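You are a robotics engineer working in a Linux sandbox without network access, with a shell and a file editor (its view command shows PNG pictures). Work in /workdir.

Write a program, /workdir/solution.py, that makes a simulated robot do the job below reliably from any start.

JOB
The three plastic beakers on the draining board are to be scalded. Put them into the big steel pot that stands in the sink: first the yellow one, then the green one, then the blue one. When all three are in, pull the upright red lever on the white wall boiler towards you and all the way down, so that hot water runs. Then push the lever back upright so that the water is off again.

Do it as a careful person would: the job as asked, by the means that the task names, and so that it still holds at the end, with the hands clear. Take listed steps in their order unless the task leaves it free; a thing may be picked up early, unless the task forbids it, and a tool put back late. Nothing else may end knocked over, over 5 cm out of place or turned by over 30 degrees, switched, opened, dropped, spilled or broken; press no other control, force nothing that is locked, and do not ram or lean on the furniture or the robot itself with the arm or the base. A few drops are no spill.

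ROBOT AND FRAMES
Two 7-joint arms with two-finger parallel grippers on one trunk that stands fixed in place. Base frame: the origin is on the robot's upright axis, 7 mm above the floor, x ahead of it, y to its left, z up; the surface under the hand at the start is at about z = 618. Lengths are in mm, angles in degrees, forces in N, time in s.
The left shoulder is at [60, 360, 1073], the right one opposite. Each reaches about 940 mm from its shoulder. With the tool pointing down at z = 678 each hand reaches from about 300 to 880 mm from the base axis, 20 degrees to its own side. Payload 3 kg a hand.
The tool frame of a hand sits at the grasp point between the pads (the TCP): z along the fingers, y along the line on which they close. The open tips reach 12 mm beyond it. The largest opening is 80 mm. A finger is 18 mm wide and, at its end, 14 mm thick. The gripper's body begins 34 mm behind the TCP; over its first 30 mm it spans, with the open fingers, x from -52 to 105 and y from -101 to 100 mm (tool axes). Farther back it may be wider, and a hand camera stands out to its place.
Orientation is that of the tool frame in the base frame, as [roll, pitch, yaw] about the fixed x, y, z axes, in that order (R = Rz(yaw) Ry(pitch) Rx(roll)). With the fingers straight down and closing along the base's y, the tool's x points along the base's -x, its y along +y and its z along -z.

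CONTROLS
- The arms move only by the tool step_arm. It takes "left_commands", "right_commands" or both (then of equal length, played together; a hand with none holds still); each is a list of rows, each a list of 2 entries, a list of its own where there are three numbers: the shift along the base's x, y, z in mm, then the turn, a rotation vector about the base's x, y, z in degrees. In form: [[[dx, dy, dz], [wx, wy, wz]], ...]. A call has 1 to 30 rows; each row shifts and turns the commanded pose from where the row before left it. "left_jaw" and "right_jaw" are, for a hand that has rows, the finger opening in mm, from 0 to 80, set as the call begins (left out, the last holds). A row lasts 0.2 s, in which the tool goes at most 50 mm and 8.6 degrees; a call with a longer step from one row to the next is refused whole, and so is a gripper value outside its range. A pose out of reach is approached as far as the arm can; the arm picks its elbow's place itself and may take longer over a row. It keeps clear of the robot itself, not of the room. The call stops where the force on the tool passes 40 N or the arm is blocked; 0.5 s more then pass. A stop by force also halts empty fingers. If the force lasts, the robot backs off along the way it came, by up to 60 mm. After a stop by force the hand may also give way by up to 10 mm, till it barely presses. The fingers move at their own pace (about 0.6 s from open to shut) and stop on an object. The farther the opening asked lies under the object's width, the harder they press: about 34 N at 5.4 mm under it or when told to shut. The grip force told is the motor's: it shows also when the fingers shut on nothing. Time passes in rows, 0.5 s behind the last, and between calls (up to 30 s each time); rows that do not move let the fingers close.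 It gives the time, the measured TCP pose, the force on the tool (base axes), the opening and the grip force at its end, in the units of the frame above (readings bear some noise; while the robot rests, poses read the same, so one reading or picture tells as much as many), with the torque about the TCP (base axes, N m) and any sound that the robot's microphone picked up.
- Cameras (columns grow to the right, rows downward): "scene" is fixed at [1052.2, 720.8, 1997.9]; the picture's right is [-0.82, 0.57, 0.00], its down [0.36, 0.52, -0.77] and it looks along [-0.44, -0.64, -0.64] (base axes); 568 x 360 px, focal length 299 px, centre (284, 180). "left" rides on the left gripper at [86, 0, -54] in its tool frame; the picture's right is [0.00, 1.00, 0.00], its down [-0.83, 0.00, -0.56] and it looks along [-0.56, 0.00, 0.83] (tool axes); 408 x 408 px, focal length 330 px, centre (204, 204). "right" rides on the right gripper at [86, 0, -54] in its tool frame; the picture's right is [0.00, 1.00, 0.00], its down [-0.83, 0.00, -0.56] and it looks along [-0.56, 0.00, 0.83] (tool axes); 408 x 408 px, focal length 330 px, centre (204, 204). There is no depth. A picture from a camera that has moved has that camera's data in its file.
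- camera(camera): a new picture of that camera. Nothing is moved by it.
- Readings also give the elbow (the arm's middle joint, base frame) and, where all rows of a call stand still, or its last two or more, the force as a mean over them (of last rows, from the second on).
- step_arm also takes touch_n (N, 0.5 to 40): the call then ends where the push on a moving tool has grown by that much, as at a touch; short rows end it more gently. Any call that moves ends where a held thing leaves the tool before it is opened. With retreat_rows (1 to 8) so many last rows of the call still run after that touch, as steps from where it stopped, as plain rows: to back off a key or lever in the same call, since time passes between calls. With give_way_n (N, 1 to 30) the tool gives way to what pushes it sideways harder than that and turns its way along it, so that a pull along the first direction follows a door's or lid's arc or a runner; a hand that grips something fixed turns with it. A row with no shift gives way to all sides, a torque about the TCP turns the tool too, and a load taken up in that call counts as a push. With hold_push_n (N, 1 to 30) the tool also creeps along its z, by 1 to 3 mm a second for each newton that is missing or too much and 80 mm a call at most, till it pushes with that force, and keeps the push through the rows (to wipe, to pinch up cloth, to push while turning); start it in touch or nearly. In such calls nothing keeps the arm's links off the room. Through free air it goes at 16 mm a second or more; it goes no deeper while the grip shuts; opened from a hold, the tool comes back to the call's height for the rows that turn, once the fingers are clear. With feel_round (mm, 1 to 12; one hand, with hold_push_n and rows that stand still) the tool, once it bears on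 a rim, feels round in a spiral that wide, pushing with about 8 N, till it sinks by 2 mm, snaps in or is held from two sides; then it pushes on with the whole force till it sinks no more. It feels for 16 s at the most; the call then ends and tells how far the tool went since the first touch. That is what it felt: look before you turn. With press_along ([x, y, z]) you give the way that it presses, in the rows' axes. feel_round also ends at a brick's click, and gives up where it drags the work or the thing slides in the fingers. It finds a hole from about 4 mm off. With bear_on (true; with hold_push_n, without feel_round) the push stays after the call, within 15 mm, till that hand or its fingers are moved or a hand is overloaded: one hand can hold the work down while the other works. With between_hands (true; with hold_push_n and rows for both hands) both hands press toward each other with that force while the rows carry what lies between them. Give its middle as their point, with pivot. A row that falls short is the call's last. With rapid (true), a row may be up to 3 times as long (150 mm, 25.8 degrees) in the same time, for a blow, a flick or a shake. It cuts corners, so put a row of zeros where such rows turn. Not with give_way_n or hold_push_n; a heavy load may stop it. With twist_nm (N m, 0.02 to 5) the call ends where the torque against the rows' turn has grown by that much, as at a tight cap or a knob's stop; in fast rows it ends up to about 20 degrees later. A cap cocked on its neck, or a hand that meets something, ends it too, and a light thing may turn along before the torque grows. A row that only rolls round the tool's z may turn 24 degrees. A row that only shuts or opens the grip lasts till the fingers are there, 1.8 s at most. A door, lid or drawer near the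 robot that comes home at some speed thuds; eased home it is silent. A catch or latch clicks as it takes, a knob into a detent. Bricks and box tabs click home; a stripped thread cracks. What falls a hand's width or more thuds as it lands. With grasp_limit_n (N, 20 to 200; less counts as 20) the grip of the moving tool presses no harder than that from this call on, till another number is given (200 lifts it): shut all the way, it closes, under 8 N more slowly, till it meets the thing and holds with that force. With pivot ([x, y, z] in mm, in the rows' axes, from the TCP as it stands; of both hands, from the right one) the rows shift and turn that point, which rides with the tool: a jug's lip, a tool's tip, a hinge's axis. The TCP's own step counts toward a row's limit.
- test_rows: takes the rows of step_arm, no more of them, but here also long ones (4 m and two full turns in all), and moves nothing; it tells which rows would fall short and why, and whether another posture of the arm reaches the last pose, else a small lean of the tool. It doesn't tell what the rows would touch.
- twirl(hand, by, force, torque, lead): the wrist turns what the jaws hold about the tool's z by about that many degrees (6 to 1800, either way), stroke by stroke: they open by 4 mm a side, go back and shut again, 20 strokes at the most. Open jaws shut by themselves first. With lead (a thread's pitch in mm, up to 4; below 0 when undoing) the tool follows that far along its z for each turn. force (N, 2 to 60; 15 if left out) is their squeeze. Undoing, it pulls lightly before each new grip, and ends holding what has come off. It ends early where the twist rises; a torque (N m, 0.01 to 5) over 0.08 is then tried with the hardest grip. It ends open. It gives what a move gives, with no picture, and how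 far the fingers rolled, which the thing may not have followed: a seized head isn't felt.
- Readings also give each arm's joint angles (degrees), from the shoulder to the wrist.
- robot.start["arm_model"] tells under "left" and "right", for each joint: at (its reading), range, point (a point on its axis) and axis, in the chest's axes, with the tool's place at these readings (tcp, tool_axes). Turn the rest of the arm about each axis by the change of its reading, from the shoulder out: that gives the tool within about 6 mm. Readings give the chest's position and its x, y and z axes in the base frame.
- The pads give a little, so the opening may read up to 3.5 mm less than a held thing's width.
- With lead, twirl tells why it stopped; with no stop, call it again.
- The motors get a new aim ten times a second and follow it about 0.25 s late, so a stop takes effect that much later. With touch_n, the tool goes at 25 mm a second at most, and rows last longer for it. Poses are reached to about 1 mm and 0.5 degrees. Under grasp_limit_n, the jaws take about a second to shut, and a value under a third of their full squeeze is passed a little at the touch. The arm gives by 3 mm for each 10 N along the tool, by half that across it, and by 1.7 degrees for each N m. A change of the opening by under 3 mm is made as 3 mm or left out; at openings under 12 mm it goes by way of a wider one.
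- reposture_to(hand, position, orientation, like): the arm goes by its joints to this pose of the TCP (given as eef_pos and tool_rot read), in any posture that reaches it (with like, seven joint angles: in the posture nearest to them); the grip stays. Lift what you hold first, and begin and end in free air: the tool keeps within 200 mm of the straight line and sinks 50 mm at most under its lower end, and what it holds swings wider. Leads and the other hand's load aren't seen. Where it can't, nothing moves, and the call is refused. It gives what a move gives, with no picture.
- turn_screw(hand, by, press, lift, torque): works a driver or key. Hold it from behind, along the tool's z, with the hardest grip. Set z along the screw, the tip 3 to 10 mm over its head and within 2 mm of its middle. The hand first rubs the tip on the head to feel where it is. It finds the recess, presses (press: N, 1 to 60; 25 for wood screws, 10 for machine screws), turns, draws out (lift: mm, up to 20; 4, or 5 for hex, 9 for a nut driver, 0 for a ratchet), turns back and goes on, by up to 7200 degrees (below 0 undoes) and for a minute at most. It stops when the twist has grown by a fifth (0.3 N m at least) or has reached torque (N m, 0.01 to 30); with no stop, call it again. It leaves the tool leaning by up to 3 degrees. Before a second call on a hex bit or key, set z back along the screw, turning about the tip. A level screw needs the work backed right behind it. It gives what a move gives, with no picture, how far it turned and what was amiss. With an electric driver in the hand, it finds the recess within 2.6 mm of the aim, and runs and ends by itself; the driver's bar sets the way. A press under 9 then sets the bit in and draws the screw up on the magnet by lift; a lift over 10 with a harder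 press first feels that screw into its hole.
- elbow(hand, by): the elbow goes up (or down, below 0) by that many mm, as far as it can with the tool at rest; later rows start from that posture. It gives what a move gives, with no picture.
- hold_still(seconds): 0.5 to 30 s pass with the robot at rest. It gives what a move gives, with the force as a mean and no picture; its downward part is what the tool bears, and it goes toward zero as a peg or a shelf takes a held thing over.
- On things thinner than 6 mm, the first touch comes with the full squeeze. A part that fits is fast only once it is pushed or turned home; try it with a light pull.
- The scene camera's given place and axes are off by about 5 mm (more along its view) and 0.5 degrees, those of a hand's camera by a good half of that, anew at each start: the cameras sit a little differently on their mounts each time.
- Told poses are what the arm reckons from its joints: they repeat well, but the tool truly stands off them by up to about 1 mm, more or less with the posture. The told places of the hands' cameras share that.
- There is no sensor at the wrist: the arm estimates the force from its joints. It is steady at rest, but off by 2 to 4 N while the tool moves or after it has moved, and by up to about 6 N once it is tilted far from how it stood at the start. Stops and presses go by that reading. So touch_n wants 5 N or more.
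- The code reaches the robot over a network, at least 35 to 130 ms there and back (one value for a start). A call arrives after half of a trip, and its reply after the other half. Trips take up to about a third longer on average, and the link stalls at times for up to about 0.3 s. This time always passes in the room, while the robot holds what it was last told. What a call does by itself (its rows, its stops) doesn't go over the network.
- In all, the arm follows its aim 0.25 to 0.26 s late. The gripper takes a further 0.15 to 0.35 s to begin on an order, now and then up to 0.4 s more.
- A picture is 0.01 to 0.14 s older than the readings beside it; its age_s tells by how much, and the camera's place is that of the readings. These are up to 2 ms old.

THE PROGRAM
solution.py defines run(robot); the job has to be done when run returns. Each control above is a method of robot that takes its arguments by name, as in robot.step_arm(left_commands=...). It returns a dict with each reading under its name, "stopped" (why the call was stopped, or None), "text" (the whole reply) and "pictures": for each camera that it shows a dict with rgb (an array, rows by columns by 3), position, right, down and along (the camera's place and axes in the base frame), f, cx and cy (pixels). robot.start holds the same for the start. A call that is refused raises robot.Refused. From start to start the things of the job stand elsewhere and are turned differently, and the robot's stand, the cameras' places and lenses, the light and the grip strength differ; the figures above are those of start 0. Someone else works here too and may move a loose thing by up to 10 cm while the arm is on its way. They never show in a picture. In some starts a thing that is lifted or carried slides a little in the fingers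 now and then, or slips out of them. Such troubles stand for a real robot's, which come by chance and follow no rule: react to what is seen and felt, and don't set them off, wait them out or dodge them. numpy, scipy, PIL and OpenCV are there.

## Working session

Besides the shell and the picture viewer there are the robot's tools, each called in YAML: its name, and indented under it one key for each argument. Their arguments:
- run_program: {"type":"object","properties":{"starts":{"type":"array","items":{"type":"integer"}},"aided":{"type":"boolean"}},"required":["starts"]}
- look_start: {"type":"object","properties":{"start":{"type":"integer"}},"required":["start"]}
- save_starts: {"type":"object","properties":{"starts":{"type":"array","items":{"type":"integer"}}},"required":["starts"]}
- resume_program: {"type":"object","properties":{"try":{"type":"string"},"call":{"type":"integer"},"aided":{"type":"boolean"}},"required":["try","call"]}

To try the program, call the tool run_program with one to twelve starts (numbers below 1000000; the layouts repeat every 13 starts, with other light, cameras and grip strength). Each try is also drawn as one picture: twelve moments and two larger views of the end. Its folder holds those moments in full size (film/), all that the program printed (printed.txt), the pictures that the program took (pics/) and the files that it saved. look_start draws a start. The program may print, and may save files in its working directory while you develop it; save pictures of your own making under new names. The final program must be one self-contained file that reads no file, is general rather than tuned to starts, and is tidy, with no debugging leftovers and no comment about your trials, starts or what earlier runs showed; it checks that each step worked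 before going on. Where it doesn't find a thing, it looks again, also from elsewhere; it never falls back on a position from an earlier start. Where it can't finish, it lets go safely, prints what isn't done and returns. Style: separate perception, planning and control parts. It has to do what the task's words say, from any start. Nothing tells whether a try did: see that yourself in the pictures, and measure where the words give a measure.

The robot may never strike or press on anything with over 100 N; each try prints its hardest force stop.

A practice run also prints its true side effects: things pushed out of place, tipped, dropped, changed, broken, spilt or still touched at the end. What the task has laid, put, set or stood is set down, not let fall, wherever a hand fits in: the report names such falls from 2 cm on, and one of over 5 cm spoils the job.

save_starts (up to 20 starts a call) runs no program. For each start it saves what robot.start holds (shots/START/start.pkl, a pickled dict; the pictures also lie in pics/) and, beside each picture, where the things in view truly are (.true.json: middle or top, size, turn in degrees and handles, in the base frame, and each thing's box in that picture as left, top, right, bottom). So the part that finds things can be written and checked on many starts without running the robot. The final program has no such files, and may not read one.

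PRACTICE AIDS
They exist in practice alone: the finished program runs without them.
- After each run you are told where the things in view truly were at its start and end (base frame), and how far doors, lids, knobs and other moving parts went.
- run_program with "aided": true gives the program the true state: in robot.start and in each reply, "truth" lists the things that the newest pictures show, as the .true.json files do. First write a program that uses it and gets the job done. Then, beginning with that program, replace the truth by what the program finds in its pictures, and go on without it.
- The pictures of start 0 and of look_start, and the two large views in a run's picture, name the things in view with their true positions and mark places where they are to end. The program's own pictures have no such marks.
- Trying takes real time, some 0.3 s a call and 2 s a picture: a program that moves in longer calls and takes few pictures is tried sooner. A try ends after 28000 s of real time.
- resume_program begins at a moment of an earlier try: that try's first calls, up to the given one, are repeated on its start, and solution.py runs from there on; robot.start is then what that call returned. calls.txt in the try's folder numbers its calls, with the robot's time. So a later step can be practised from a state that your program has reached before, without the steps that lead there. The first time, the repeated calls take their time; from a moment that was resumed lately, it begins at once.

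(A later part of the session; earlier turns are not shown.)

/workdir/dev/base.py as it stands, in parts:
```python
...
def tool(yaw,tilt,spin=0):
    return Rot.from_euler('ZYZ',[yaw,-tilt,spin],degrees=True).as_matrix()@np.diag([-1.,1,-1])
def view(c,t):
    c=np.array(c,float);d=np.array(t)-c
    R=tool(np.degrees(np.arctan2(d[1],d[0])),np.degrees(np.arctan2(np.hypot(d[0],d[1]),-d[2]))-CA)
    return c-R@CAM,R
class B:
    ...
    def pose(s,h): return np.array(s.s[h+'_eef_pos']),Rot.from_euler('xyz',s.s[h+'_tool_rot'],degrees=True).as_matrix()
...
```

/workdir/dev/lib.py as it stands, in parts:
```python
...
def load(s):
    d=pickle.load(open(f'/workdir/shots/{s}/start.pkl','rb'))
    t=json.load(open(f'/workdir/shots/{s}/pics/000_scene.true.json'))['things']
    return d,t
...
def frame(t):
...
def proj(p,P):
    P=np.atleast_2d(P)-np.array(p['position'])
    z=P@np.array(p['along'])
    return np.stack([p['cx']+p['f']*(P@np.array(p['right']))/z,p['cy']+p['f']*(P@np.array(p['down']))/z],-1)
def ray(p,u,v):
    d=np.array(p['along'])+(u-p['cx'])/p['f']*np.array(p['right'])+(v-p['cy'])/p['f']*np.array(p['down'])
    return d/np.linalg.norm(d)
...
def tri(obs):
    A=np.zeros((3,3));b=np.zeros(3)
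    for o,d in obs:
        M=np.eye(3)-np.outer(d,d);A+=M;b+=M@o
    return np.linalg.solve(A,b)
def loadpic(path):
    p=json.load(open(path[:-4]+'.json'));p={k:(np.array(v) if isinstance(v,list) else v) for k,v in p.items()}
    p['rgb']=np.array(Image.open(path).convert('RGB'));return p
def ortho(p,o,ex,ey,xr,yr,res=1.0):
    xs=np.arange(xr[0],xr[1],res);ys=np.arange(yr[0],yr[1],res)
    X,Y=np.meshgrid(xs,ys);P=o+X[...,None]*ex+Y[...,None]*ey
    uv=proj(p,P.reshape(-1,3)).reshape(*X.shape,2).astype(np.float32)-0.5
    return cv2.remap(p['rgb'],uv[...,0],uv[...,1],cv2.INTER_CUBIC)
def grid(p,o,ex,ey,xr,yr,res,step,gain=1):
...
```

View /workdir/pics/a.png

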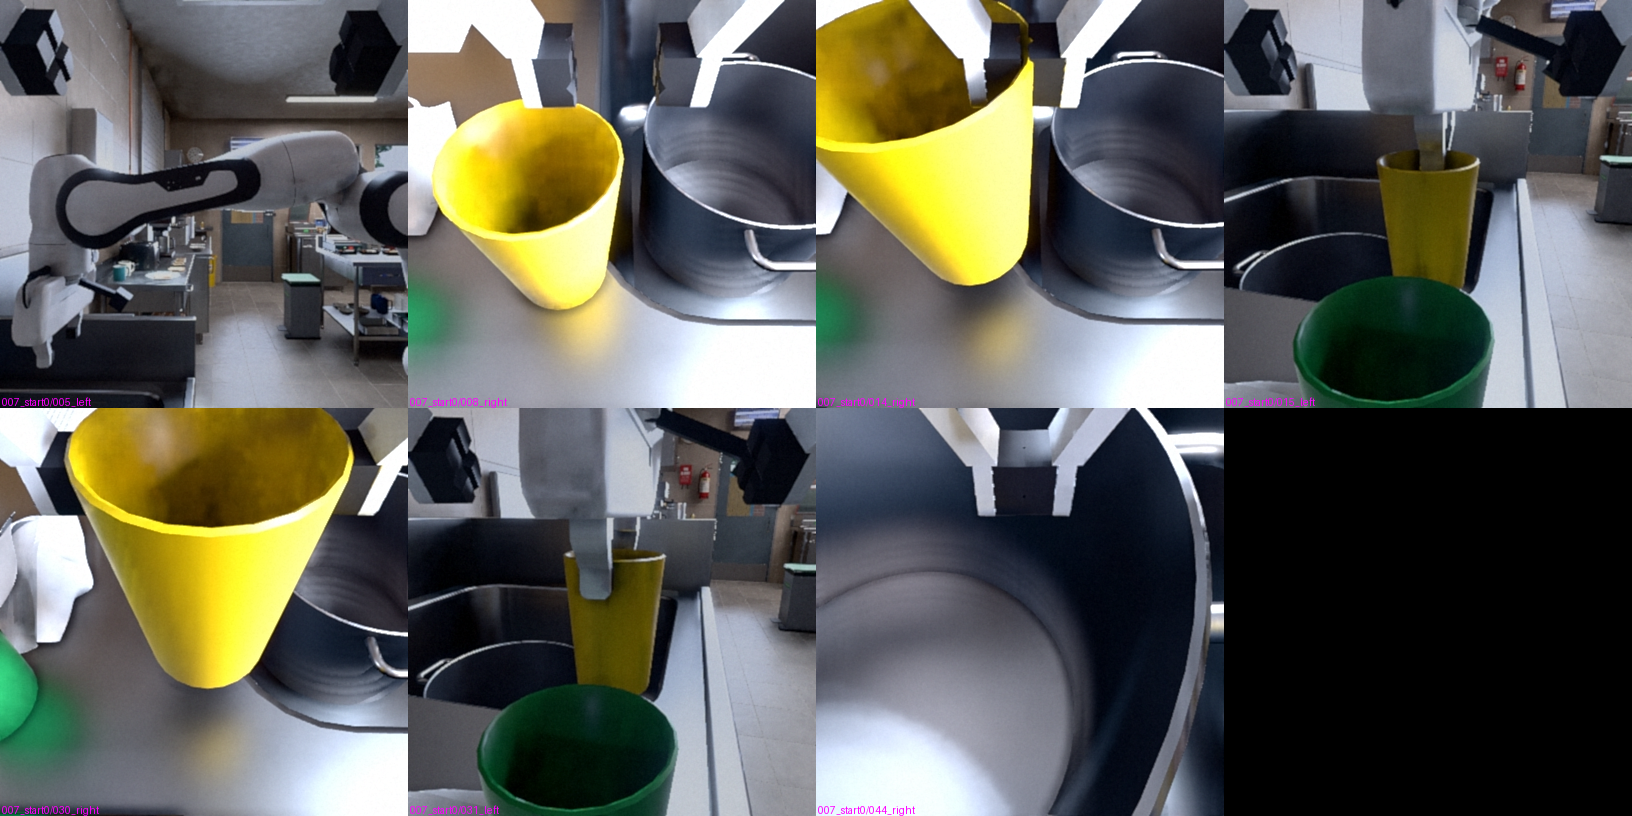

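```bash
cd /workdir; cat > dev/m4.py <<'E'
import sys; sys.path.insert(0,'dev')
from lib import *
st=pickle.load(open('runs/007_start0/st.pkl','rb'));print(st['right_eef_pos'],st['right_joint angles'])
q=st['right_joint angles'];e=np.radians(90-q[1]-q[3]);f=np.array([np.cos(e),0,np.sin(e)]);n=np.array([np.sin(e),0,-np.cos(e)])
W=np.array(st['right_eef_pos'])+[-88,0,207]
p=loadpic('runs/007_start0/pics/005_left.png')
a=grid(p,W+[0,100,0],-f,n,(-150,420),(-100,120),.75,50,1.6)
ims=[a]
best=[]
for s in range(93):
    p=load(s)[0]['pictures']['scene']
    for y in (-360,360):
        W=np.array([485,y,1513.]);d=W-[100,0,0]-p['position'];uv=proj(p,W)[0]
        if 60<uv[0]<510 and 60<uv[1]<300: best.append((abs(d[1])/np.linalg.norm(d),s,y,np.linalg.norm(d)/p['f']))
best.sort();print(best[:4])
for b in [best[0],[b for b in best if b[2]!=best[0][2]][0]]:
    p=load(b[1])[0]['pictures']['scene']
    ims.append(grid(p,(485,b[2],1513),(-.9957,0,-.092),(0,1,0),(-150,420),(-90,160),.75,50,1))
p=loadpic('runs/006_start0/pics/024_left.png')
ims.append(grid(p,(450.6-88,-130.7-207,1370.7),(-1,0,0),(0,0,1),(-150,420),(-90,160),.75,50,1.6))
Image.fromarray(np.vstack(ims)).save('pics/a.png')
d,t=load(0);o,R,yaw=frame(t)
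p=loadpic('runs/007_start0/pics/015_left.png');p2=loadpic('runs/007_start0/pics/005_left.png');p3=d['pictures']['scene']
print('upstand front corner',((tri([(p['position'],ray(p,408-(1529-1224),408-111)),(p2['position'],ray(p2,408-196,408-315)),(p3['position'],ray(p3,656/3,420/3))])-o)@R).round())
print('lip',((tri([(p['position'],ray(p,408-(1524-1224),408-179)),(p2['position'],ray(p2,408-192,408-379)),(p3['position'],ray(p3,664/3,489/3))])-o)@R).round())
E
python3 dev/m4.py
```

```text
[700.1, -360.0, 1150.8] [1.0, 14.8, -1.2, 87.3, 0.3, 78.1, -0.2]
[(np.float64(0.08824051270494393), 14, 360, np.float64(3.839685186401926)), (np.float64(0.15297031772718683), 26, 360, np.float64(3.2492308888426997)), (np.float64(0.20862475890608115), 13, 360, np.float64(2.954481318458406)), (np.float64(0.24057812317448793), 91, 360, np.float64(2.9250527621471103))]
upstand front corner [-297. -384.  429.]
lip [-291. -371.  269.]
```

View /workdir/pics/a.png

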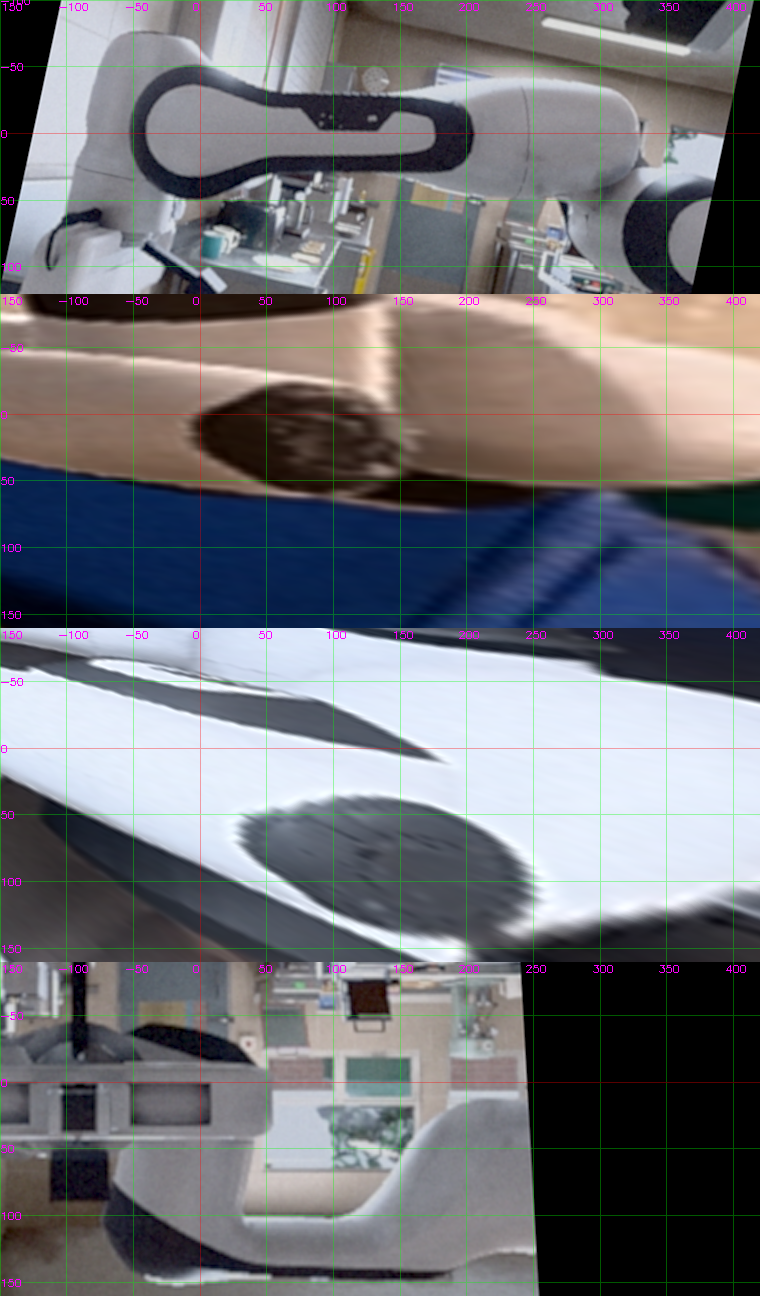

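```bash
cd /workdir; cat > dev/k1.py <<'E'
import sys; sys.path.insert(0,'dev')
from lib import *
from base import *
d,t=load(0);m=d['arm_model']['right'];ch=np.array(d['chest position'])
P=np.array(m['point'])+ch;A=np.array(m['axis']);A/=np.linalg.norm(A,axis=1)[:,None];at=np.radians(m['at'])
def fk(q):
    R=np.eye(3);t=np.zeros(3);ps=[];ax=[]
    for i in range(7):
        ps.append(R@P[i]+t);ax.append(R@A[i]);r=Rot.from_rotvec(A[i]*(q[i]-at[i])).as_matrix()
        t=t+R@(P[i]-r@P[i]);R=R@r
    p=R@(np.array(m['tcp'])+ch)+t
    return p,R@np.array(m['tool_axes']).T,np.vstack([np.cross(ax,p-np.array(ps)).T/1000,np.array(ax).T])
def go(q,p,R,k=0,W=np.ones(7)):
    p0,R0,_=fk(q);r=Rot.from_matrix(R@R0.T).as_rotvec()
    n=2*int(max(1,np.ceil(np.linalg.norm(p-p0)/45),np.ceil(np.degrees(np.linalg.norm(r))/8)))
    for s in np.arange(1,n+1)/n:
        for it in range(3):
            a,b,J=fk(q);e=np.r_[(p0+s*(p-p0)-a)/1000,Rot.from_matrix(Rot.from_rotvec(r*s).as_matrix()@R0@b.T).as_rotvec()]
            Jp=np.linalg.pinv(J);q=q+Jp@e+k*(np.eye(7)-Jp@J)@(at-q)
    return q
seq=[(view(c,(790,-292,1470)),j) for c,j in [((480,-420,1480),[6.5, -23.7, -11.6, 97.2, 22.0, 58.5, -32.2]),((560,-292,1480),[-2.3, -10.1, 8.9, 86.4, -5.7, 50.4, 8.7]),((600,-560,1450),[-10.4, 12.3, -25.4, 58.1, 65.6, 98.3, -71.3])]]
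seq+=[(view((480,-560,1250),(950,-310,1280)),[-7.1, -25.3, -17.3, 127.0, 52.6, 49.1, -79.4]),(view((480,-100,1250),(950,-310,1280)),[-54.5, -64.2, 61.9, 124.4, 30.6, 40.0, 26.4]),(((450,-130,1250),tool(0,0)),[-39.9, -35.8, 50.5, 110.5, 26.8, 93.9, 6.4]),(((450,-130,1250),tool(0,0,90)),[-19.2, -25.6, 38.8, 111.9, 15.8, 88.8, -74.1]),(((450,-130,1370),tool(90,90)),[-4.8, -30.3, 6.4, 132.1, 93.4, 90.1, -101.9])]
for k in (0,.003):
  q=at
  for (p,R),j in seq:
    print((np.degrees(go(q,np.array(p),R,k))-j).round(1),(fk(np.radians(j))[0]-p).round(1));q=np.radians(j)
  print()
E
python3 dev/k1.py
```

```text
[-0.1 -0.   0.2  0.2 -0.2 -0.5  0.2] [-0.9  0.3  0.2]
[ 0.1  0.2 -0.2 -0.5  0.3  0.5 -0.2] [-0.1  1.  -1. ]
[ 0.3  0.2 -0.5 -0.2  0.7  0.5  0.2] [-0.1 -1.5  0.1]
[ 0.5 -0.2 -0.4  0.1 -0.6 -0.5  0.3] [0.6 1.6 0.1]
[-0.1  0.4  0.2 -0.1 -0.5 -0.2  0.1] [-1.5 -0.1  0.5]
[ 0.4  0.  -0.2  0.3 -0.  -0.4  0.2] [ 0.1 -0.5  0.8]
[-0.6 -0.3  0.4 -0.1  0.3  0.1  0.3] [ 0.3 -0.4 -1.3]
[-0.  -0.2  0.2  0.2  0.1 -0.3 -0. ] [ 0.7 -1.3  0.6]

[-0.  -0.   0.1  0.2 -0.3 -0.5  0.2] [-0.9  0.3  0.2]
[ 0.3  0.2 -0.3 -0.5  0.2  0.5 -0.2] [-0.1  1.  -1. ]
[ 0.   0.2 -0.1 -0.2  0.6  0.4  0.2] [-0.1 -1.5  0.1]
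[ 0.5 -0.2 -0.4  0.1 -0.6 -0.5  0.3] [0.6 1.6 0.1]
[ 1.   2.2  0.1  0.1 -3.4 -1.1  2.1] [-1.5 -0.1  0.5]
[ 4.3  2.5 -2.   0.6 -2.5 -1.7  2.4] [ 0.1 -0.5  0.8]
[ 7.3  2.1 -5.2  0.1 -3.  -0.8  3.2] [ 0.3 -0.4 -1.3]
[ 6.3  0.  -4.4  0.1 -1.7 -3.1 -0.1] [ 0.7 -1.3  0.6]
```

```bash
cd /workdir; cat dev/base.py > solution.py; cat >> solution.py <<'E'
def run(robot):
    b=B(robot);out=[]
    def get(n,key): return [x[key] for x in b.s['truth'] if x['name']==n and key in x][0]
    b.go('right',(780,-373,1000),tool(0,0),jaw=0,quiet=1)
    for tilt,spin,off in ((0,0,(10,0)),(15,0,(25,0)),(0,60,(5,9))):
        R=tool(0,tilt,spin)
        c=np.array(get('stock pot','top'));b.go('right',c+[*off,300],R,quiet=1);b.go('right',c+[*off,90],R,v=20,quiet=1)
        for a in (180,90,0,270):
            c=np.array(get('stock pot','top'));b.go('right',c+[*off,90],R,v=10,quiet=1)
            d=np.array([np.cos(np.radians(a+spin)),np.sin(np.radians(a+spin)),0])
            b.go('right',c+[*off,90]+d*(45 if a%180==0 else 32),R,v=4,quiet=1);p=b.pose('right')[0];f=b.s['right_contact_force'];st=b.s['stopped']
            b.go('right',p-d*8,R,v=4,quiet=1);c2=np.array(get('stock pot','top'))
            print(tilt,spin,a,'pot moved',c2-c,'tcp-pot',(p-c2).round(1),'along',round((p-c2)@d,1),f,st)
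        b.go('right',c2+[*off,90],R,v=10,quiet=1);b.go('right',c2+[*off,300],R,quiet=1)
    b.go('right',(600,-330,1300),tool(0,30),quiet=1)
    piv=np.array([790.3,-292,1456.4]);R=tool(-1,80);ax=tool(-1,0)[:,1];fw=-tool(-1,0)[:,0]
    b.go('right',piv+[0,0,56]-80*fw,R,jaw=50,quiet=1);robot.camera(camera='right')
    b.go('right',piv+[0,0,56],R,v=20,quiet=1);b.go('right',piv+[0,0,56],R,jaw=0)
    for a in (10,20,30,40,50,58,64,68,50,30,15,3,-3,-7):
        b.go('right',piv+56*(np.cos(np.radians(a))*np.array([0,0,1])-np.sin(np.radians(a))*fw),R,v=6,quiet=1)
        print(a,get('boiler tap','now'),b.s['right_contact_force'],b.s['right_gripper_width'],b.s['stopped'],[v for k,v in b.s.items() if 'ound' in k or 'hear' in k])
        if a==64: robot.camera(camera='right');robot.camera(camera='scene');print(list(b.s.keys())[19:])
    b.go('right',b.pose('right')[0],jaw=50,quiet=1);b.go('right',piv+[0,0,56]-120*fw,quiet=1);robot.camera(camera='right')
E
```

```text
(no output)
```

run_program:
  starts: [0]
  aided: true

```text
start 0: the program ran to its end; ended at 103 s after 73 calls; force stops 1, the hardest at 51 N; side effects: none; picture: runs/008_start0/film.png
truly, at the start (base frame, mm): beaker middle [612.0, -166.0, 939.0], turned -1.0 degrees; stock pot top [809.0, -373.0, 628.0], turned -1.0 degrees; beaker middle [594.0, -41.0, 939.0], turned -1.0 degrees; beaker middle [608.0, 387.0, 939.0], turned -73.0 degrees; boiler tap middle [790.0, -292.0, 1480.0], turned to 0.0 degrees (shut 0.0, open 60.0); pot sink mixer spout middle [981.0, -321.0, 1263.0], turned to -18.0 degrees (shut -80.0, open 80.0); wiper paper roll middle [861.0, 285.0, 991.0], turned -1.0 degrees
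truly, at the end (base frame, mm): beaker middle [612.0, -166.0, 939.0], turned -1.0 degrees; beaker middle [594.0, -41.0, 939.0], turned -1.0 degrees; beaker middle [608.0, 387.0, 939.0], turned -73.0 degrees; boiler tap middle [790.0, -292.0, 1480.0], turned to 0.0 degrees (shut 0.0, open 60.0); boiler power key middle [870.0, -356.0, 1450.0], slid to -0.0 (shut 0.0, open 2.0); pot sink mixer spout middle [981.0, -321.0, 1263.0], turned to -18.0 degrees (shut -80.0, open 80.0); wiper paper roll middle [861.0, 285.0, 991.0], turned -1.0 degrees
truly, parts that move: boiler tap turns from 0 (shut) to 60 (open) degrees: 0 at the start, 0 to 60 on the way, 0 at the end; pot sink mixer spout turns from -80 (shut) to 80 (open) degrees: -18 at the start, -18 to -18 on the way, -18 at the end; pot sink cold tap turns from 0 (shut) to 120 (open) degrees: 0 at the start, 0 to 0 on the way, 0 at the end; pot sink hot tap turns from 0 (shut) to 120 (open) degrees: 0 at the start, 0 to 0 on the way, 0 at the end; carton flap turns from 0 (shut) to 170 (open) degrees: 4 at the start, 4 to 4 on the way, 4 at the end; boiler stop valve turns from 0 (shut) to 90 (open) degrees: 90 at the start, 90 to 90 on the way, 90 at the end; carton flap turns from 0 (shut) to 170 (open) degrees: 4 at the start, 4 to 4 on the way, 4 at the end; carton flap turns from 0 (shut) to 170 (open) degrees: 12 at the start, 12 to 12 on the way, 12 at the end
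0 0 180 pot moved [-15.   0.   0.] tcp-pot [-19.9   0.6  90.3] along 19.9 [6.3, 0.5, 0.2] None
0 0 90 pot moved [0. 4. 0.] tcp-pot [10.1 26.6 89.4] along 26.6 [1.1, -3.2, -0.6] None
0 0 0 pot moved [ 1. -1.  0.] tcp-pot [53.2  2.2 88.6] along 53.2 [-3.7, 3.7, 1.0] None
0 0 270 pot moved [  1. -10.   0.] tcp-pot [  9.  -19.6  90. ] along 19.6 [0.2, 6.8, 0.9] None
15 0 180 pot moved [-13.  -1.   0.] tcp-pot [-5.2  1.1 91.7] along 5.2 [6.5, 0.8, -0.4] None
15 0 90 pot moved [0. 3. 0.] tcp-pot [25.2 27.3 89.4] along 27.3 [1.6, -3.8, -0.5] None
15 0 0 pot moved [ 1. -2.  0.] tcp-pot [68.1  2.9 88.8] along 68.1 [-3.8, 3.4, 2.1] None
15 0 270 pot moved [  2. -11.   0.] tcp-pot [ 22.8 -19.3  88.3] along 19.3 [-0.7, 5.7, -2.4] None
0 60 180 pot moved [-10. -10.   0.] tcp-pot [ -7.7 -18.4  90.5] along 19.8 [3.9, 7.1, -1.2] None
0 60 90 pot moved [-3.  2.  0.] tcp-pot [-19.5  22.8  91.4] along 28.3 [2.2, -1.8, 2.5] None
0 60 0 pot moved [0. 0. 0.] tcp-pot [27.5 46.8 89.7] along 54.3 [-1.7, 0.5, -0.6] None
0 60 270 pot moved [11. -4.  0.] tcp-pot [21.8 -1.8 89.9] along 19.8 [-4.4, 2.5, -0.6] None
85.4 right [790.4, -291.9, 1511.6] [-20.7, 10.7, 27.9, 77.7, -34.9, 14.2, 30.5] [-2.8, 1.6, 0.4] 18.1 34.1 None []
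10 6.2 [8.9, 2.3, 0.9] 18.1 None []
20 19.9 [11.3, 3.4, 1.3] 18.1 None []
30 29.7 [11.6, 4.3, 1.0] 18.1 None []
40 40.0 [12.2, 4.0, 2.2] 18.1 None []
50 50.1 [12.6, 5.5, 4.4] 18.1 None []
58 58.0 [11.9, 4.7, 4.9] 18.1 None []
64 60.0 [15.5, 2.7, 11.8] 18.1 None []
["right joints allow a turn about the tool's z of", 'chest position', 'chest axes', 'truth', 'pictures']
68 59.9 [2.8, 3.2, 2.1] 18.1 stopped in row 2 (right hand): the force on the tool passed its limit at 51 N (the readings are from after the stop); the commanded pose is now the measured one []
50 53.1 [-10.8, -0.1, -6.7] 18.1 None []
30 30.7 [-12.4, 0.2, -0.2] 18.1 None []
15 16.2 [-13.2, 1.2, 0.7] 18.1 None []
3 5.3 [-13.3, 1.2, 0.6] 18.1 None []
-3 -0.0 [-18.6, -1.4, -1.8] 18.1 None []
-7 -0.0 [-30.2, -2.4, -4.2] 17.9 None []
```

```bash
cd /workdir; cat > dev/m5.py <<'E'
import sys; sys.path.insert(0,'dev')
from lib import *
# mean rectified edge picture of the board plane and the pot rim plane over all starts
for name,z in (('board',260.4),('rim',196)):
    acc=0;n=0
    for s in range(93):
        d,t=load(s);o,R,yaw=frame(t)
        for c in ('left','right'):
            p=dict(d['pictures'][c]);im=np.maximum(p['rgb'],1);im[290:,:95]=0;im[290:,315:]=0;p['rgb']=im
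            if np.linalg.norm(p['position'][:2]-o[:2])>1300: continue
            a=ortho(p,o+[0,0,z],-R[:,1],-R[:,0],*(((-1100,420),(-420,340),1.25) if name=='board' else ((-150,150),(-190,190),.625))).astype(float)
            m=cv2.erode((a.min(2)>0).astype(np.uint8),np.ones((5,5)))[...,None];acc=acc+a*m;n=n+m
    im=(255*(acc/np.maximum(n,1)/255)**.75).astype(np.uint8)
    if name=='board':
        for k in range(-1100,420,100):cv2.putText(im,f'|{-k}',(int((k+1100)/1.25)-1,600),0,.4,(255,0,255))
        for k in range(-400,340,50):cv2.putText(im,f'-{-k:5d}',(1150,int((k+420)/1.25)+4),0,.4,(255,0,255))
        g=im.mean(2)
        print('x front',[(-(i*1.25-420),int(g[i,1020:1060].mean())) for i in range(514,532)])
        print('x back',[(-(i*1.25-420),int(g[i,900:1000].mean())) for i in range(108,126)])
        print('y left',[(-(i*1.25-1100),int(g[300:420,i].mean())) for i in range(724,742)])
        print('y right',[(-(i*1.25-1100),int(g[300:420,i].mean())) for i in range(1130,1148)])
        A=im
Image.fromarray(np.hstack([A,im])).save('pics/a.png')
E
python3 dev/m5.py
```

```text
x front [(-222.5, 73), (-223.75, 73), (-225.0, 74), (-226.25, 76), (-227.5, 80), (-228.75, 86), (-230.0, 94), (-231.25, 109), (-232.5, 128), (-233.75, 149), (-235.0, 173), (-236.25, 196), (-237.5, 211), (-238.75, 218), (-240.0, 224), (-241.25, 227), (-242.5, 227), (-243.75, 228)]
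x back [(285.0, 148), (283.75, 152), (282.5, 158), (281.25, 164), (280.0, 171), (278.75, 176), (277.5, 180), (276.25, 181), (275.0, 179), (273.75, 173), (272.5, 165), (271.25, 154), (270.0, 141), (268.75, 127), (267.5, 114), (266.25, 102), (265.0, 91), (263.75, 82)]
y left [(195.0, 110), (193.75, 112), (192.5, 115), (191.25, 120), (190.0, 124), (188.75, 128), (187.5, 131), (186.25, 128), (185.0, 121), (183.75, 111), (182.5, 101), (181.25, 88), (180.0, 78), (178.75, 71), (177.5, 66), (176.25, 63), (175.0, 62), (173.75, 61)]
y right [(-312.5, 71), (-313.75, 81), (-315.0, 91), (-316.25, 103), (-317.5, 115), (-318.75, 124), (-320.0, 126), (-321.25, 120), (-322.5, 114), (-323.75, 109), (-325.0, 100), (-326.25, 91), (-327.5, 85), (-328.75, 84), (-330.0, 83), (-331.25, 81), (-332.5, 81), (-333.75, 82)]
```

View /workdir/pics/a.png

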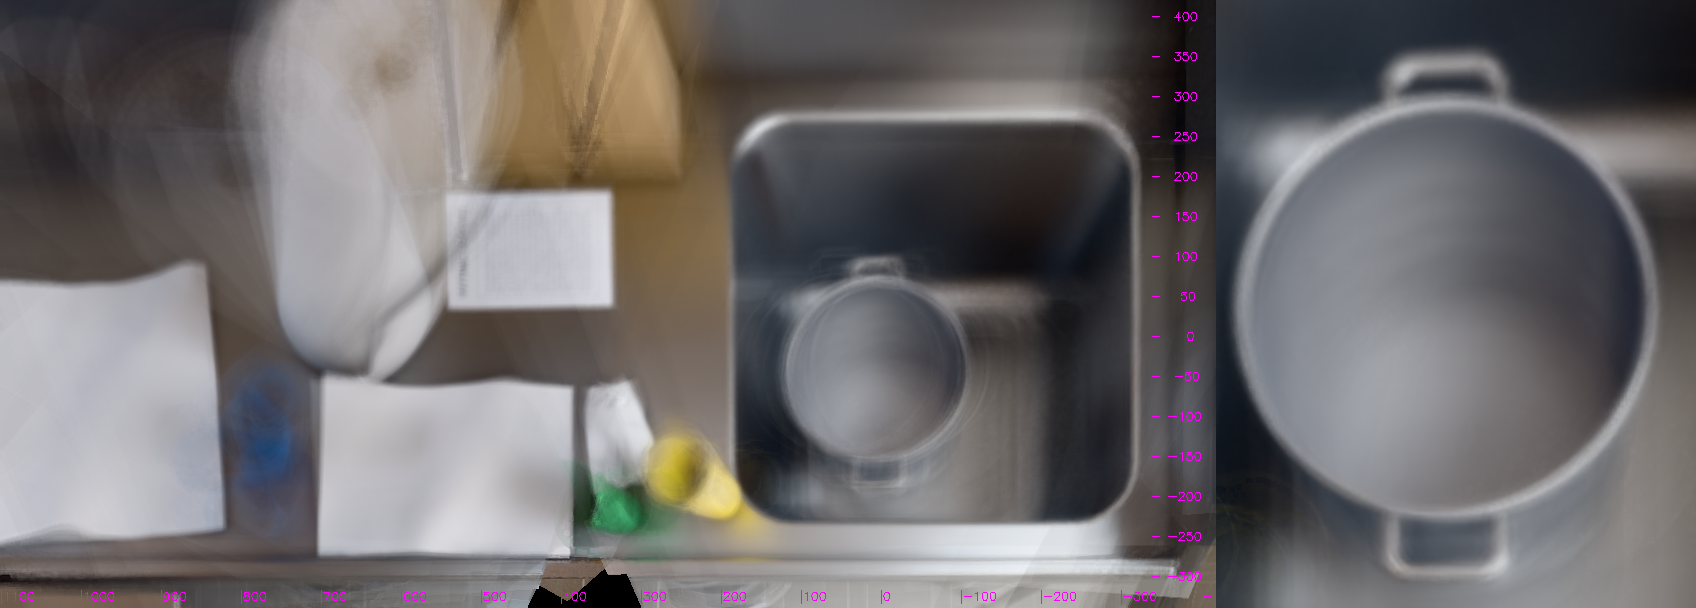

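```bash
cd /workdir; cat > dev/m1.py <<'E'
import sys; sys.path.insert(0,'dev')
from lib import *
from scipy.ndimage import map_coordinates,gaussian_filter
from scipy.optimize import minimize
a=np.linspace(0,2*np.pi,180,endpoint=False);L=[]
for s in range(93):
    d,t=load(s);o,R,yaw=frame(t)
    for c in ('right','left','scene'):
        p=d['pictures'][c];g=p['rgb'].mean(2);L.append((o,R,p,gaussian_filter(g,1)-gaussian_filter(g,3)))
def f(x): return -sum(map_coordinates(g,(proj(p,o+np.c_[x[0]+x[3]*np.cos(a),x[1]+x[3]*np.sin(a),a*0+x[2]]@R.T)-.5).T[::-1],order=1).mean() for o,R,p,g in L)
x0=np.array([-2,4,197,127.]);print(minimize(f,x0,method='Nelder-Mead',options=dict(initial_simplex=np.vstack([x0,x0+3*np.eye(4)]),xatol=.1,fatol=.1)).x)
E
python3 dev/m1.py
mkdir -p src; cat > src/10_head.py <<'E'
"""Scald three beakers: stand them in the pot in the sink, then open and shut the boiler's tap.

Parts: dimensions, geometry, perception, planning, control, and the job itself.
Lengths are in mm, joint angles in radians, other angles in degrees.
"""
import itertools
from dataclasses import dataclass, field, replace

import cv2
import numpy as np
from scipy import ndimage
from scipy.optimize import least_squares
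from scipy.spatial.transform import Rotation

# ======================================================================================
# Dimensions
# ======================================================================================

HANDS = ("left", "right")
ORDER = ("yellow", "green", "blue")
UP = np.array([0.0, 0.0, 1.0])

WORKTOP_HEIGHT = 893.0          # a standard worktop; only the start of the search for the real one
SINK_HALF, SINK_CORNER, SINK_DEPTH = 251.0, 75.0, 266.0
POT_INNER, POT_RIM, POT_HANDLES, POT_DEPTH = 125.5, 128.0, 175.0, 196.0
POT_FLOOR = -260.5              # above the worktop
BEAKER_HEIGHT, BEAKER_RIM, BEAKER_FOOT = 100.5, 35.3, 26.3
BEAKER_WALL_SLOPE = 4.5
LEVER_LENGTH, LEVER_GRIP, LEVER_TRAVEL = 73.0, 56.0, 60.0

CAMERA_IN_TOOL = np.array([86.0, 0.0, -54.0])
CAMERA_SLANT = 34.1             # between the camera's view and the fingers

# The fittings in the sink's frame: origin in the middle of the sink's opening,
# x toward the wall, y toward the draining board.
TAP_IN_SINK = np.array([-38.0, 147.0, 568.0])
FITTING_BOXES = np.array([
    [[-322, -320, -40], [-294, 1600, 12]],      # front lip
    [[-322, -330, -40], [380, -303, 172]],      # end upstand
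    [[300, -900, -900], [900, 2000, 1500]],     # wall
    [[66, -72, 475], [400, 320, 1500]],         # boiler
    [[40, 38, 530], [70, 125, 665]],            # its control panel
    [[150, -20, 205], [400, 210, 290]],         # mixer
    [[170, 305, 0], [400, 800, 225]],           # stores at the back of the board
    [[-75, 627, 0], [121, 823, 208]],           # paper roll
    [[-1500, 1080, -900], [-320, 2000, 15]],    # side table
], float)
TAP_BOX = np.array([[[-56, 129, 502], [70, 165, 643]]], float)
SPOUT_BALLS = np.array([[142 - 90 * np.cos(a), 123 + 28 * np.cos(a), 330 + 90 * np.sin(a), 15]
                        for a in np.linspace(0, 3.6, 13)])


# ======================================================================================
# Geometry
# ======================================================================================

def unit(v):
    v = np.asarray(v, float)
    return v / (np.linalg.norm(v, axis=-1, keepdims=True) + 1e-12)


def length(v):
    return np.linalg.norm(v, axis=-1)


def turn(vector):
    """Rotation matrices of rotation vectors."""
    return Rotation.from_rotvec(vector, degrees=True).as_matrix()


def turn_between(first, second):
    """Rotation vectors, in base axes, that take the first orientations to the second."""
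    return Rotation.from_matrix(second @ np.swapaxes(first, -1, -2)).as_rotvec(degrees=True)


def apply(rot, vector):
    return np.einsum("...ij,...j->...i", rot, vector)


def bearing(v):
    return np.degrees(np.arctan2(v[..., 1], v[..., 0]))


def level(angle):
    """The level unit vectors with these bearings."""
    a = np.radians(angle)
    return np.stack([np.cos(a), np.sin(a), np.zeros_like(a)], -1)


def tool_rot(heading, tilt, spin=0.0):
    """Fingers down, then tilted to point along the heading, then spun about their own axis."""
    angles = np.stack(np.broadcast_arrays(heading, -np.asarray(tilt), spin), -1)
    return Rotation.from_euler("ZYZ", angles, degrees=True).as_matrix() @ np.diag([-1.0, 1.0, -1.0])


def combinations(*axes):
    """All combinations of the given values, one array for each axis."""
    return np.array(list(itertools.product(*axes)), float).T


@dataclass
class Sink:
    """The middle of the sink's opening and the bearing toward the wall."""
    origin: np.ndarray
    heading: float

    @property
    def rot(self):
        return turn(self.heading * UP)

    def to_base(self, points):
        return np.asarray(points, float) @ self.rot.T + self.origin

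    def from_base(self, points):
        return (points - self.origin) @ self.rot

    def inside_by(self, points):
        """How far inside the opening's outline points lie, seen from above."""
        off = np.abs(self.from_base(points)[..., :2]) - (SINK_HALF - SINK_CORNER)
        return SINK_CORNER - length(np.maximum(off, 0)) - np.minimum(off.max(-1), 0)


@dataclass
class Beaker:
    """The middle of a beaker's foot and the direction from there to its mouth."""
    foot: np.ndarray
    axis: np.ndarray = field(default_factory=UP.copy)

    @property
    def mouth(self):
        return self.foot + BEAKER_HEIGHT * self.axis

    @property
    def middle(self):
        return self.foot + BEAKER_HEIGHT / 2 * self.axis

    @property
    def upright(self):
        return self.axis[2] > 0.9

E
cat > src/30_arm.py <<'E'

# ======================================================================================
# Planning: the arm and the room
# ======================================================================================

def hand_balls():
    """Balls (x, y, z, radius) that fill the hand without its fingers, in the tool frame."""
    balls = [(x, y, z, 7) for x in (-12.5, 12.5) for y in (-94.5, 94.5) for z in (-41, -60, -79, -97)]
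    balls += [(0, y, z, 20) for y in (-75, -45, -15, 15, 45, 75) for z in (-54, -88)]
    balls += [(-38, 0, -56, 21), (-38, 0, -70, 21)]                       # the box on its back
    balls += [(91, 0, -64, 18), (68, 0, -76, 8), (48, 0, -85, 8)]         # the camera and its stalk
    balls += [(0, 0, -128, 46), (0, 0, -165, 45), (0, 0, -205, 46), (0, 0, -250, 47)]
    balls += [(-8, y, -128, 24) for y in (-72, -45, 45, 72)]              # the flange's grip and lead
    return np.array(balls, float)


def finger_balls(opening):
    """Balls that fill both fingers at this opening, in the tool frame."""
    finger = [(-3, 7, 5, 7.5), (3, 7, 5, 7.5), (0, 10, -8, 10), (0, 16, -24, 11)]
    return np.array([(x, side * (opening / 2 + y), z, r) for x, y, z, r in finger for side in (-1, 1)])


def beaker_balls(foot, axis):
    """Centres and radii of balls that fill beakers."""
    heights, radii = np.array([25.0, 50.0, 78.0]), np.array([29.0, 31.0, 36.0])
    return foot[..., None, :] + heights[:, None] * axis[..., None, :], radii


HAND_BALLS = hand_balls()


def place_balls(balls, pos, rot):
    """Centres of tool-frame balls for one or many tool poses."""
    return pos[..., None, :] + balls[:, :3] @ np.swapaxes(rot, -1, -2)


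class Arm:
    """Kinematics and bulk of one arm. Every method takes many postures at once."""

    def __init__(self, reading, name):
        model = reading["arm_model"][name]
        chest, axes = np.array(reading["chest position"]), np.array(reading["chest axes"])
        self.name = name
        self.rest = np.radians(model["at"])
        self.low, self.high = np.radians(model["range"]).T
        self.points = chest + np.array(model["point"]) @ axes
        self.axes = unit(np.array(model["axis"]) @ axes)
        self.tcp = chest + np.array(model["tcp"]) @ axes
        self.tool = Rotation.from_matrix((np.array(model["tool_axes"]) @ axes).T).as_matrix()
        self.shoulder = self.points[0]
        self._fill_links()

    def _fill_links(self):
        """Balls for the upper arm, the elbow, the forearm and the wrist, each with its last joint."""
        shoulder, knuckle, elbow, wrist = self.points[[0, 2, 3, 4]]
        fore = self.axes[4] * np.sign(self.axes[4] @ (wrist - elbow))
        side = self.axes[5]
        balls = [(2, shoulder + s * (knuckle - shoulder), 62) for s in (0, 0.4, 0.75)]
        balls += [(3, elbow + s * self.axes[3], 58) for s in (-55, 55)]
        balls += [(3, wrist - 315 * fore, 58)]
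        balls += [(4, wrist - back * fore + out * side, radius) for back, out, radius in (
            (255, 0, 57), (200, 35, 52), (155, 85, 36), (115, 95, 33), (75, 98, 33), (40, 98, 38),
            (0, 85, 51), (0, 45, 51))]
        balls += [(5, wrist, 50)]
        self.ball_joint = np.array([b[0] for b in balls])
        self.ball_centres = np.array([b[1] for b in balls])
        self.radii = np.r_[[b[2] for b in balls], HAND_BALLS[:, 3]]

    def _links(self, q):
        """For each joint, the turn and shift that the links behind it have made from rest."""
        rot, shift = np.eye(3), np.zeros(3)
        rots, shifts = [], []
        for axis, point, angle in zip(self.axes, self.points, (q - self.rest).T):
            cross = np.cross(np.eye(3), axis)
            angle = np.asarray(angle)[..., None, None]
            joint = np.eye(3) + np.sin(angle) * cross + (1 - np.cos(angle)) * (cross @ cross)
            shift = shift + apply(rot, point - joint @ point)
            rot = rot @ joint
            rots.append(rot)
            shifts.append(shift)
        return np.stack(rots, -3), np.stack(shifts, -2)

    def pose(self, q):
        rots, shifts = self._links(q)
        return rots[..., 6, :, :] @ self.tcp + shifts[..., 6, :], rots[..., 6, :, :] @ self.tool

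    def balls(self, q):
        """Centres of the balls whose sizes are self.radii."""
        rots, shifts = self._links(q)
        links = apply(rots[..., self.ball_joint, :, :], self.ball_centres) + shifts[..., self.ball_joint, :]
        return np.concatenate([links, place_balls(HAND_BALLS, *self.pose(q))], -2)

    def step(self, q, pos, rot, wish=None):
        """The least joint motion toward the poses, as the robot takes it, and the miss before it."""
        rots, shifts = self._links(q)
        tcp = rots[:, 6] @ self.tcp + shifts[:, 6]
        axes = apply(rots, self.axes)
        levers = (tcp[:, None] - apply(rots, self.points) - shifts) / 1000
        jacobian_t = np.concatenate([np.cross(axes, levers), axes], -1)
        jacobian = np.swapaxes(jacobian_t, 1, 2)
        error = np.c_[(pos - tcp) / 1000, np.radians(turn_between(rots[:, 6] @ self.tool, rot))]
        wish = np.zeros_like(q) if wish is None else wish
        damping = (2e-5 + 0.05 * length(error) ** 2)[:, None, None] * np.eye(6)
        weights = np.linalg.solve(jacobian @ jacobian_t + damping, (error - apply(jacobian, wish))[..., None])
        return wish + (jacobian_t @ weights)[..., 0], length(error * [1000, 1000, 1000, 200, 200, 200])

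    def solve(self, pos, rot):
        """Elbow-up postures for the poses, and which poses they reach with some joint travel to spare."""
        q = np.tile(self.rest, (len(pos), 1))
        q[:, 0] = np.radians(bearing(pos - self.shoulder)) * np.sign(self.axes[0, 2])
        q[:, 1:] = np.radians([15, 0, 100, 0, 55, 0])
        relative = np.swapaxes(self.pose(q)[1], 1, 2) @ rot
        spin = np.arctan2(relative[:, 1, 0] - relative[:, 0, 1], relative[:, 0, 0] + relative[:, 1, 1])
        q[:, 6] = spin * np.sign(self.axes[6] @ self.tool[:, 2])
        middle = (self.low[6] + self.high[6]) / 2
        miss, busy = np.zeros(len(q)), np.arange(len(q))
        for _ in range(24):
            q[:, 6] = (q[:, 6] - middle + np.pi) % (2 * np.pi) + middle - np.pi
            wish = -0.8 * q[busy] * (np.arange(7) == 2)
            change, miss[busy] = self.step(q[busy], pos[busy], rot[busy], wish)
            q[busy] += change
            q[:, 3] = np.maximum(q[:, 3], STRAIGHT_ELBOW)
            busy = busy[np.abs(change).max(1) > 2e-3]
            if not len(busy):
                break
        return q, (miss < 1) & (self.spare_travel(q) > 5)

    def spare_travel(self, q):
        """Degrees to the nearest joint limit or to the stretched elbow."""
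        limits = np.minimum(q - self.low, self.high - q).min(-1)
        return np.degrees(np.minimum(limits, q[..., 3] - STRAIGHT_ELBOW))


STRAIGHT_ELBOW = np.radians(29)


def outside(*gaps):
    """Signed distance from a solid, given the signed distances from its bounding faces."""
    gaps = np.stack(np.broadcast_arrays(*gaps), -1)
    return length(np.maximum(gaps, 0)) + np.minimum(gaps.max(-1), 0)


@dataclass
class Room:
    """What the arms have to keep clear of. The pot is given by the middle of its floor."""
    sink: Sink
    pot: np.ndarray = None
    beakers: dict = field(default_factory=dict)
    mind_tap: bool = True

    def without(self, colour):
        return replace(self, beakers={c: b for c, b in self.beakers.items() if c != colour})

    def in_pot(self, beaker):
        off = beaker.middle - self.pot
        return length(off[:2]) < POT_INNER and off[2] < POT_DEPTH

    def pot_distance(self, points):
        off = points - self.pot
        radius, over = length(off[..., :2]), off[..., 2] - POT_DEPTH
        wall = outside(np.abs(radius - POT_RIM) - (POT_RIM - POT_INNER), over)
        handles = outside(np.maximum(POT_RIM - radius, radius - POT_HANDLES), over + 8)
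        return np.minimum(wall, handles)

    def beaker_distance(self, points):
        nearest = np.full(points.shape[:-1], np.inf)
        for beaker in self.beakers.values():
            along = (points - beaker.foot) @ beaker.axis
            across = length(points - beaker.foot - along[..., None] * beaker.axis)
            radius = np.interp(along, [0, BEAKER_HEIGHT], [BEAKER_FOOT, BEAKER_RIM])
            nearest = np.minimum(nearest, outside(across - radius, np.maximum(-along, along - BEAKER_HEIGHT)))
        return nearest

    def fitting_distance(self, points):
        local = self.sink.from_base(points)
        beside = np.maximum(self.sink.inside_by(points) - 2, FITTING_BOXES[0, 0, 0] - local[..., 0])
        nearest = np.minimum(outside(beside, local[..., 2]), local[..., 2] + SINK_DEPTH)
        for low, high in np.r_[FITTING_BOXES, TAP_BOX] if self.mind_tap else FITTING_BOXES:
            gaps = np.maximum(low - local, local - high)
            nearest = np.minimum(nearest, length(np.maximum(gaps, 0)) + np.minimum(gaps.max(-1), 0))
        for ball in SPOUT_BALLS:
            nearest = np.minimum(nearest, length(local - ball[:3]) - ball[3])
        return nearest

    def clearance(self, centres, radii):
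        """The least gap between each set of balls and the room."""
        gaps = np.minimum(self.fitting_distance(centres), self.beaker_distance(centres))
        if self.pot is not None:
            gaps = np.minimum(gaps, self.pot_distance(centres))
        return (gaps - radii).min(-1)

E
cat >> dev/lib.py <<'E'
STANDS=[11,51,14,8,15,24,3,16,5,9,4,0,6,84,12,1,10,23,2,82,26,27]
def true_room(S,s):
    d,t=load(s);o,R,yaw=frame(t)
    sink=S.Sink(o+R@[18.5,-66.5,260.4],np.degrees(yaw))
    bs=[x for x in t if x['name']=='beaker']
    room=S.Room(sink,o+R@[-2,4.5,0],{c:S.Beaker(np.array([*b['centre'][:2],sink.origin[2]])) for c,b in zip(S.ORDER,bs)})
    return d,room
E
cat > dev/p1.py <<'E'
import sys,os,time; sys.path.insert(0,'dev');sys.path.insert(0,'.')
os.system('cat src/10_head.py src/30_arm.py > dev/S1.py')
from lib import *
import S1 as S
from S1 import *
rng=np.random.default_rng(0);rows=[]
for s,h in ((0,'right'),(3,'right'),(10,'right'),(2,'right'),(23,'right'),(26,'left'),(27,'left'),(82,'left')):
    d,room=true_room(S,s);arm=Arm(d,h);room=room.without('yellow');hd=bearing(room.pot-arm.shoulder);col=[]
    for lean,drop in ((0,0),(15,0),(15,15),(15,40)):
        N=60000;t0=time.time()
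        side=rng.choice([-1,0,1],N);pitch=rng.uniform(-40,40,N);yaw=rng.uniform(-180,180,N)
        G=turn(np.c_[0*yaw,0*yaw,yaw]);L=turn(level(rng.uniform(0,360,N))*lean)@G
        r=85*np.sqrt(rng.random(N));foot=room.pot+level(rng.uniform(0,360,N))*r[:,None]+UP*(drop+26*np.sin(np.radians(lean)))
        rot=L@turn(np.c_[-4.5*side,0*yaw,0*yaw])@tool_rot(0,pitch);pos=foot+apply(L,np.c_[0*yaw,33*side,0*yaw+93])
        c=(room.pot_distance(place_balls(HAND_BALLS,pos,rot))-HAND_BALLS[:,3]).min(1);k=np.where(c>4)[0][:4000]
        q,ok=arm.solve(pos[k],rot[k]);c=room.clearance(arm.balls(q),arm.radii);ok&=c>4
        im=np.full((200,200,3),255,np.uint8);cv2.circle(im,(100,100),90,(0,0,0));cv2.circle(im,(100,100),45,(190,190,190))
        for f,sd,cc in zip((foot[k][ok]-room.pot)@turn(hd*UP),side[k][ok],c[ok]):
            cv2.circle(im,(int(100-f[1]),int(100-f[0])),1,((255,0,0) if cc>9 else (255,170,170)) if sd else ((0,0,255) if cc>9 else (170,170,255)),-1)
        cv2.putText(im,f'{s} {length((room.pot-arm.shoulder)[:2]):.0f} l{lean} d{drop}',(2,10),0,.4,(0,0,0));col.append(im)
    rows.append(np.vstack(col))
print(time.time()-t0)
Image.fromarray(np.hstack(rows)).save('pics/a.png')
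E
python3 dev/p1.py
```

```text
[ -1.30121309   4.89645022 194.29500368 128.26366265]
1.2155296802520752
```

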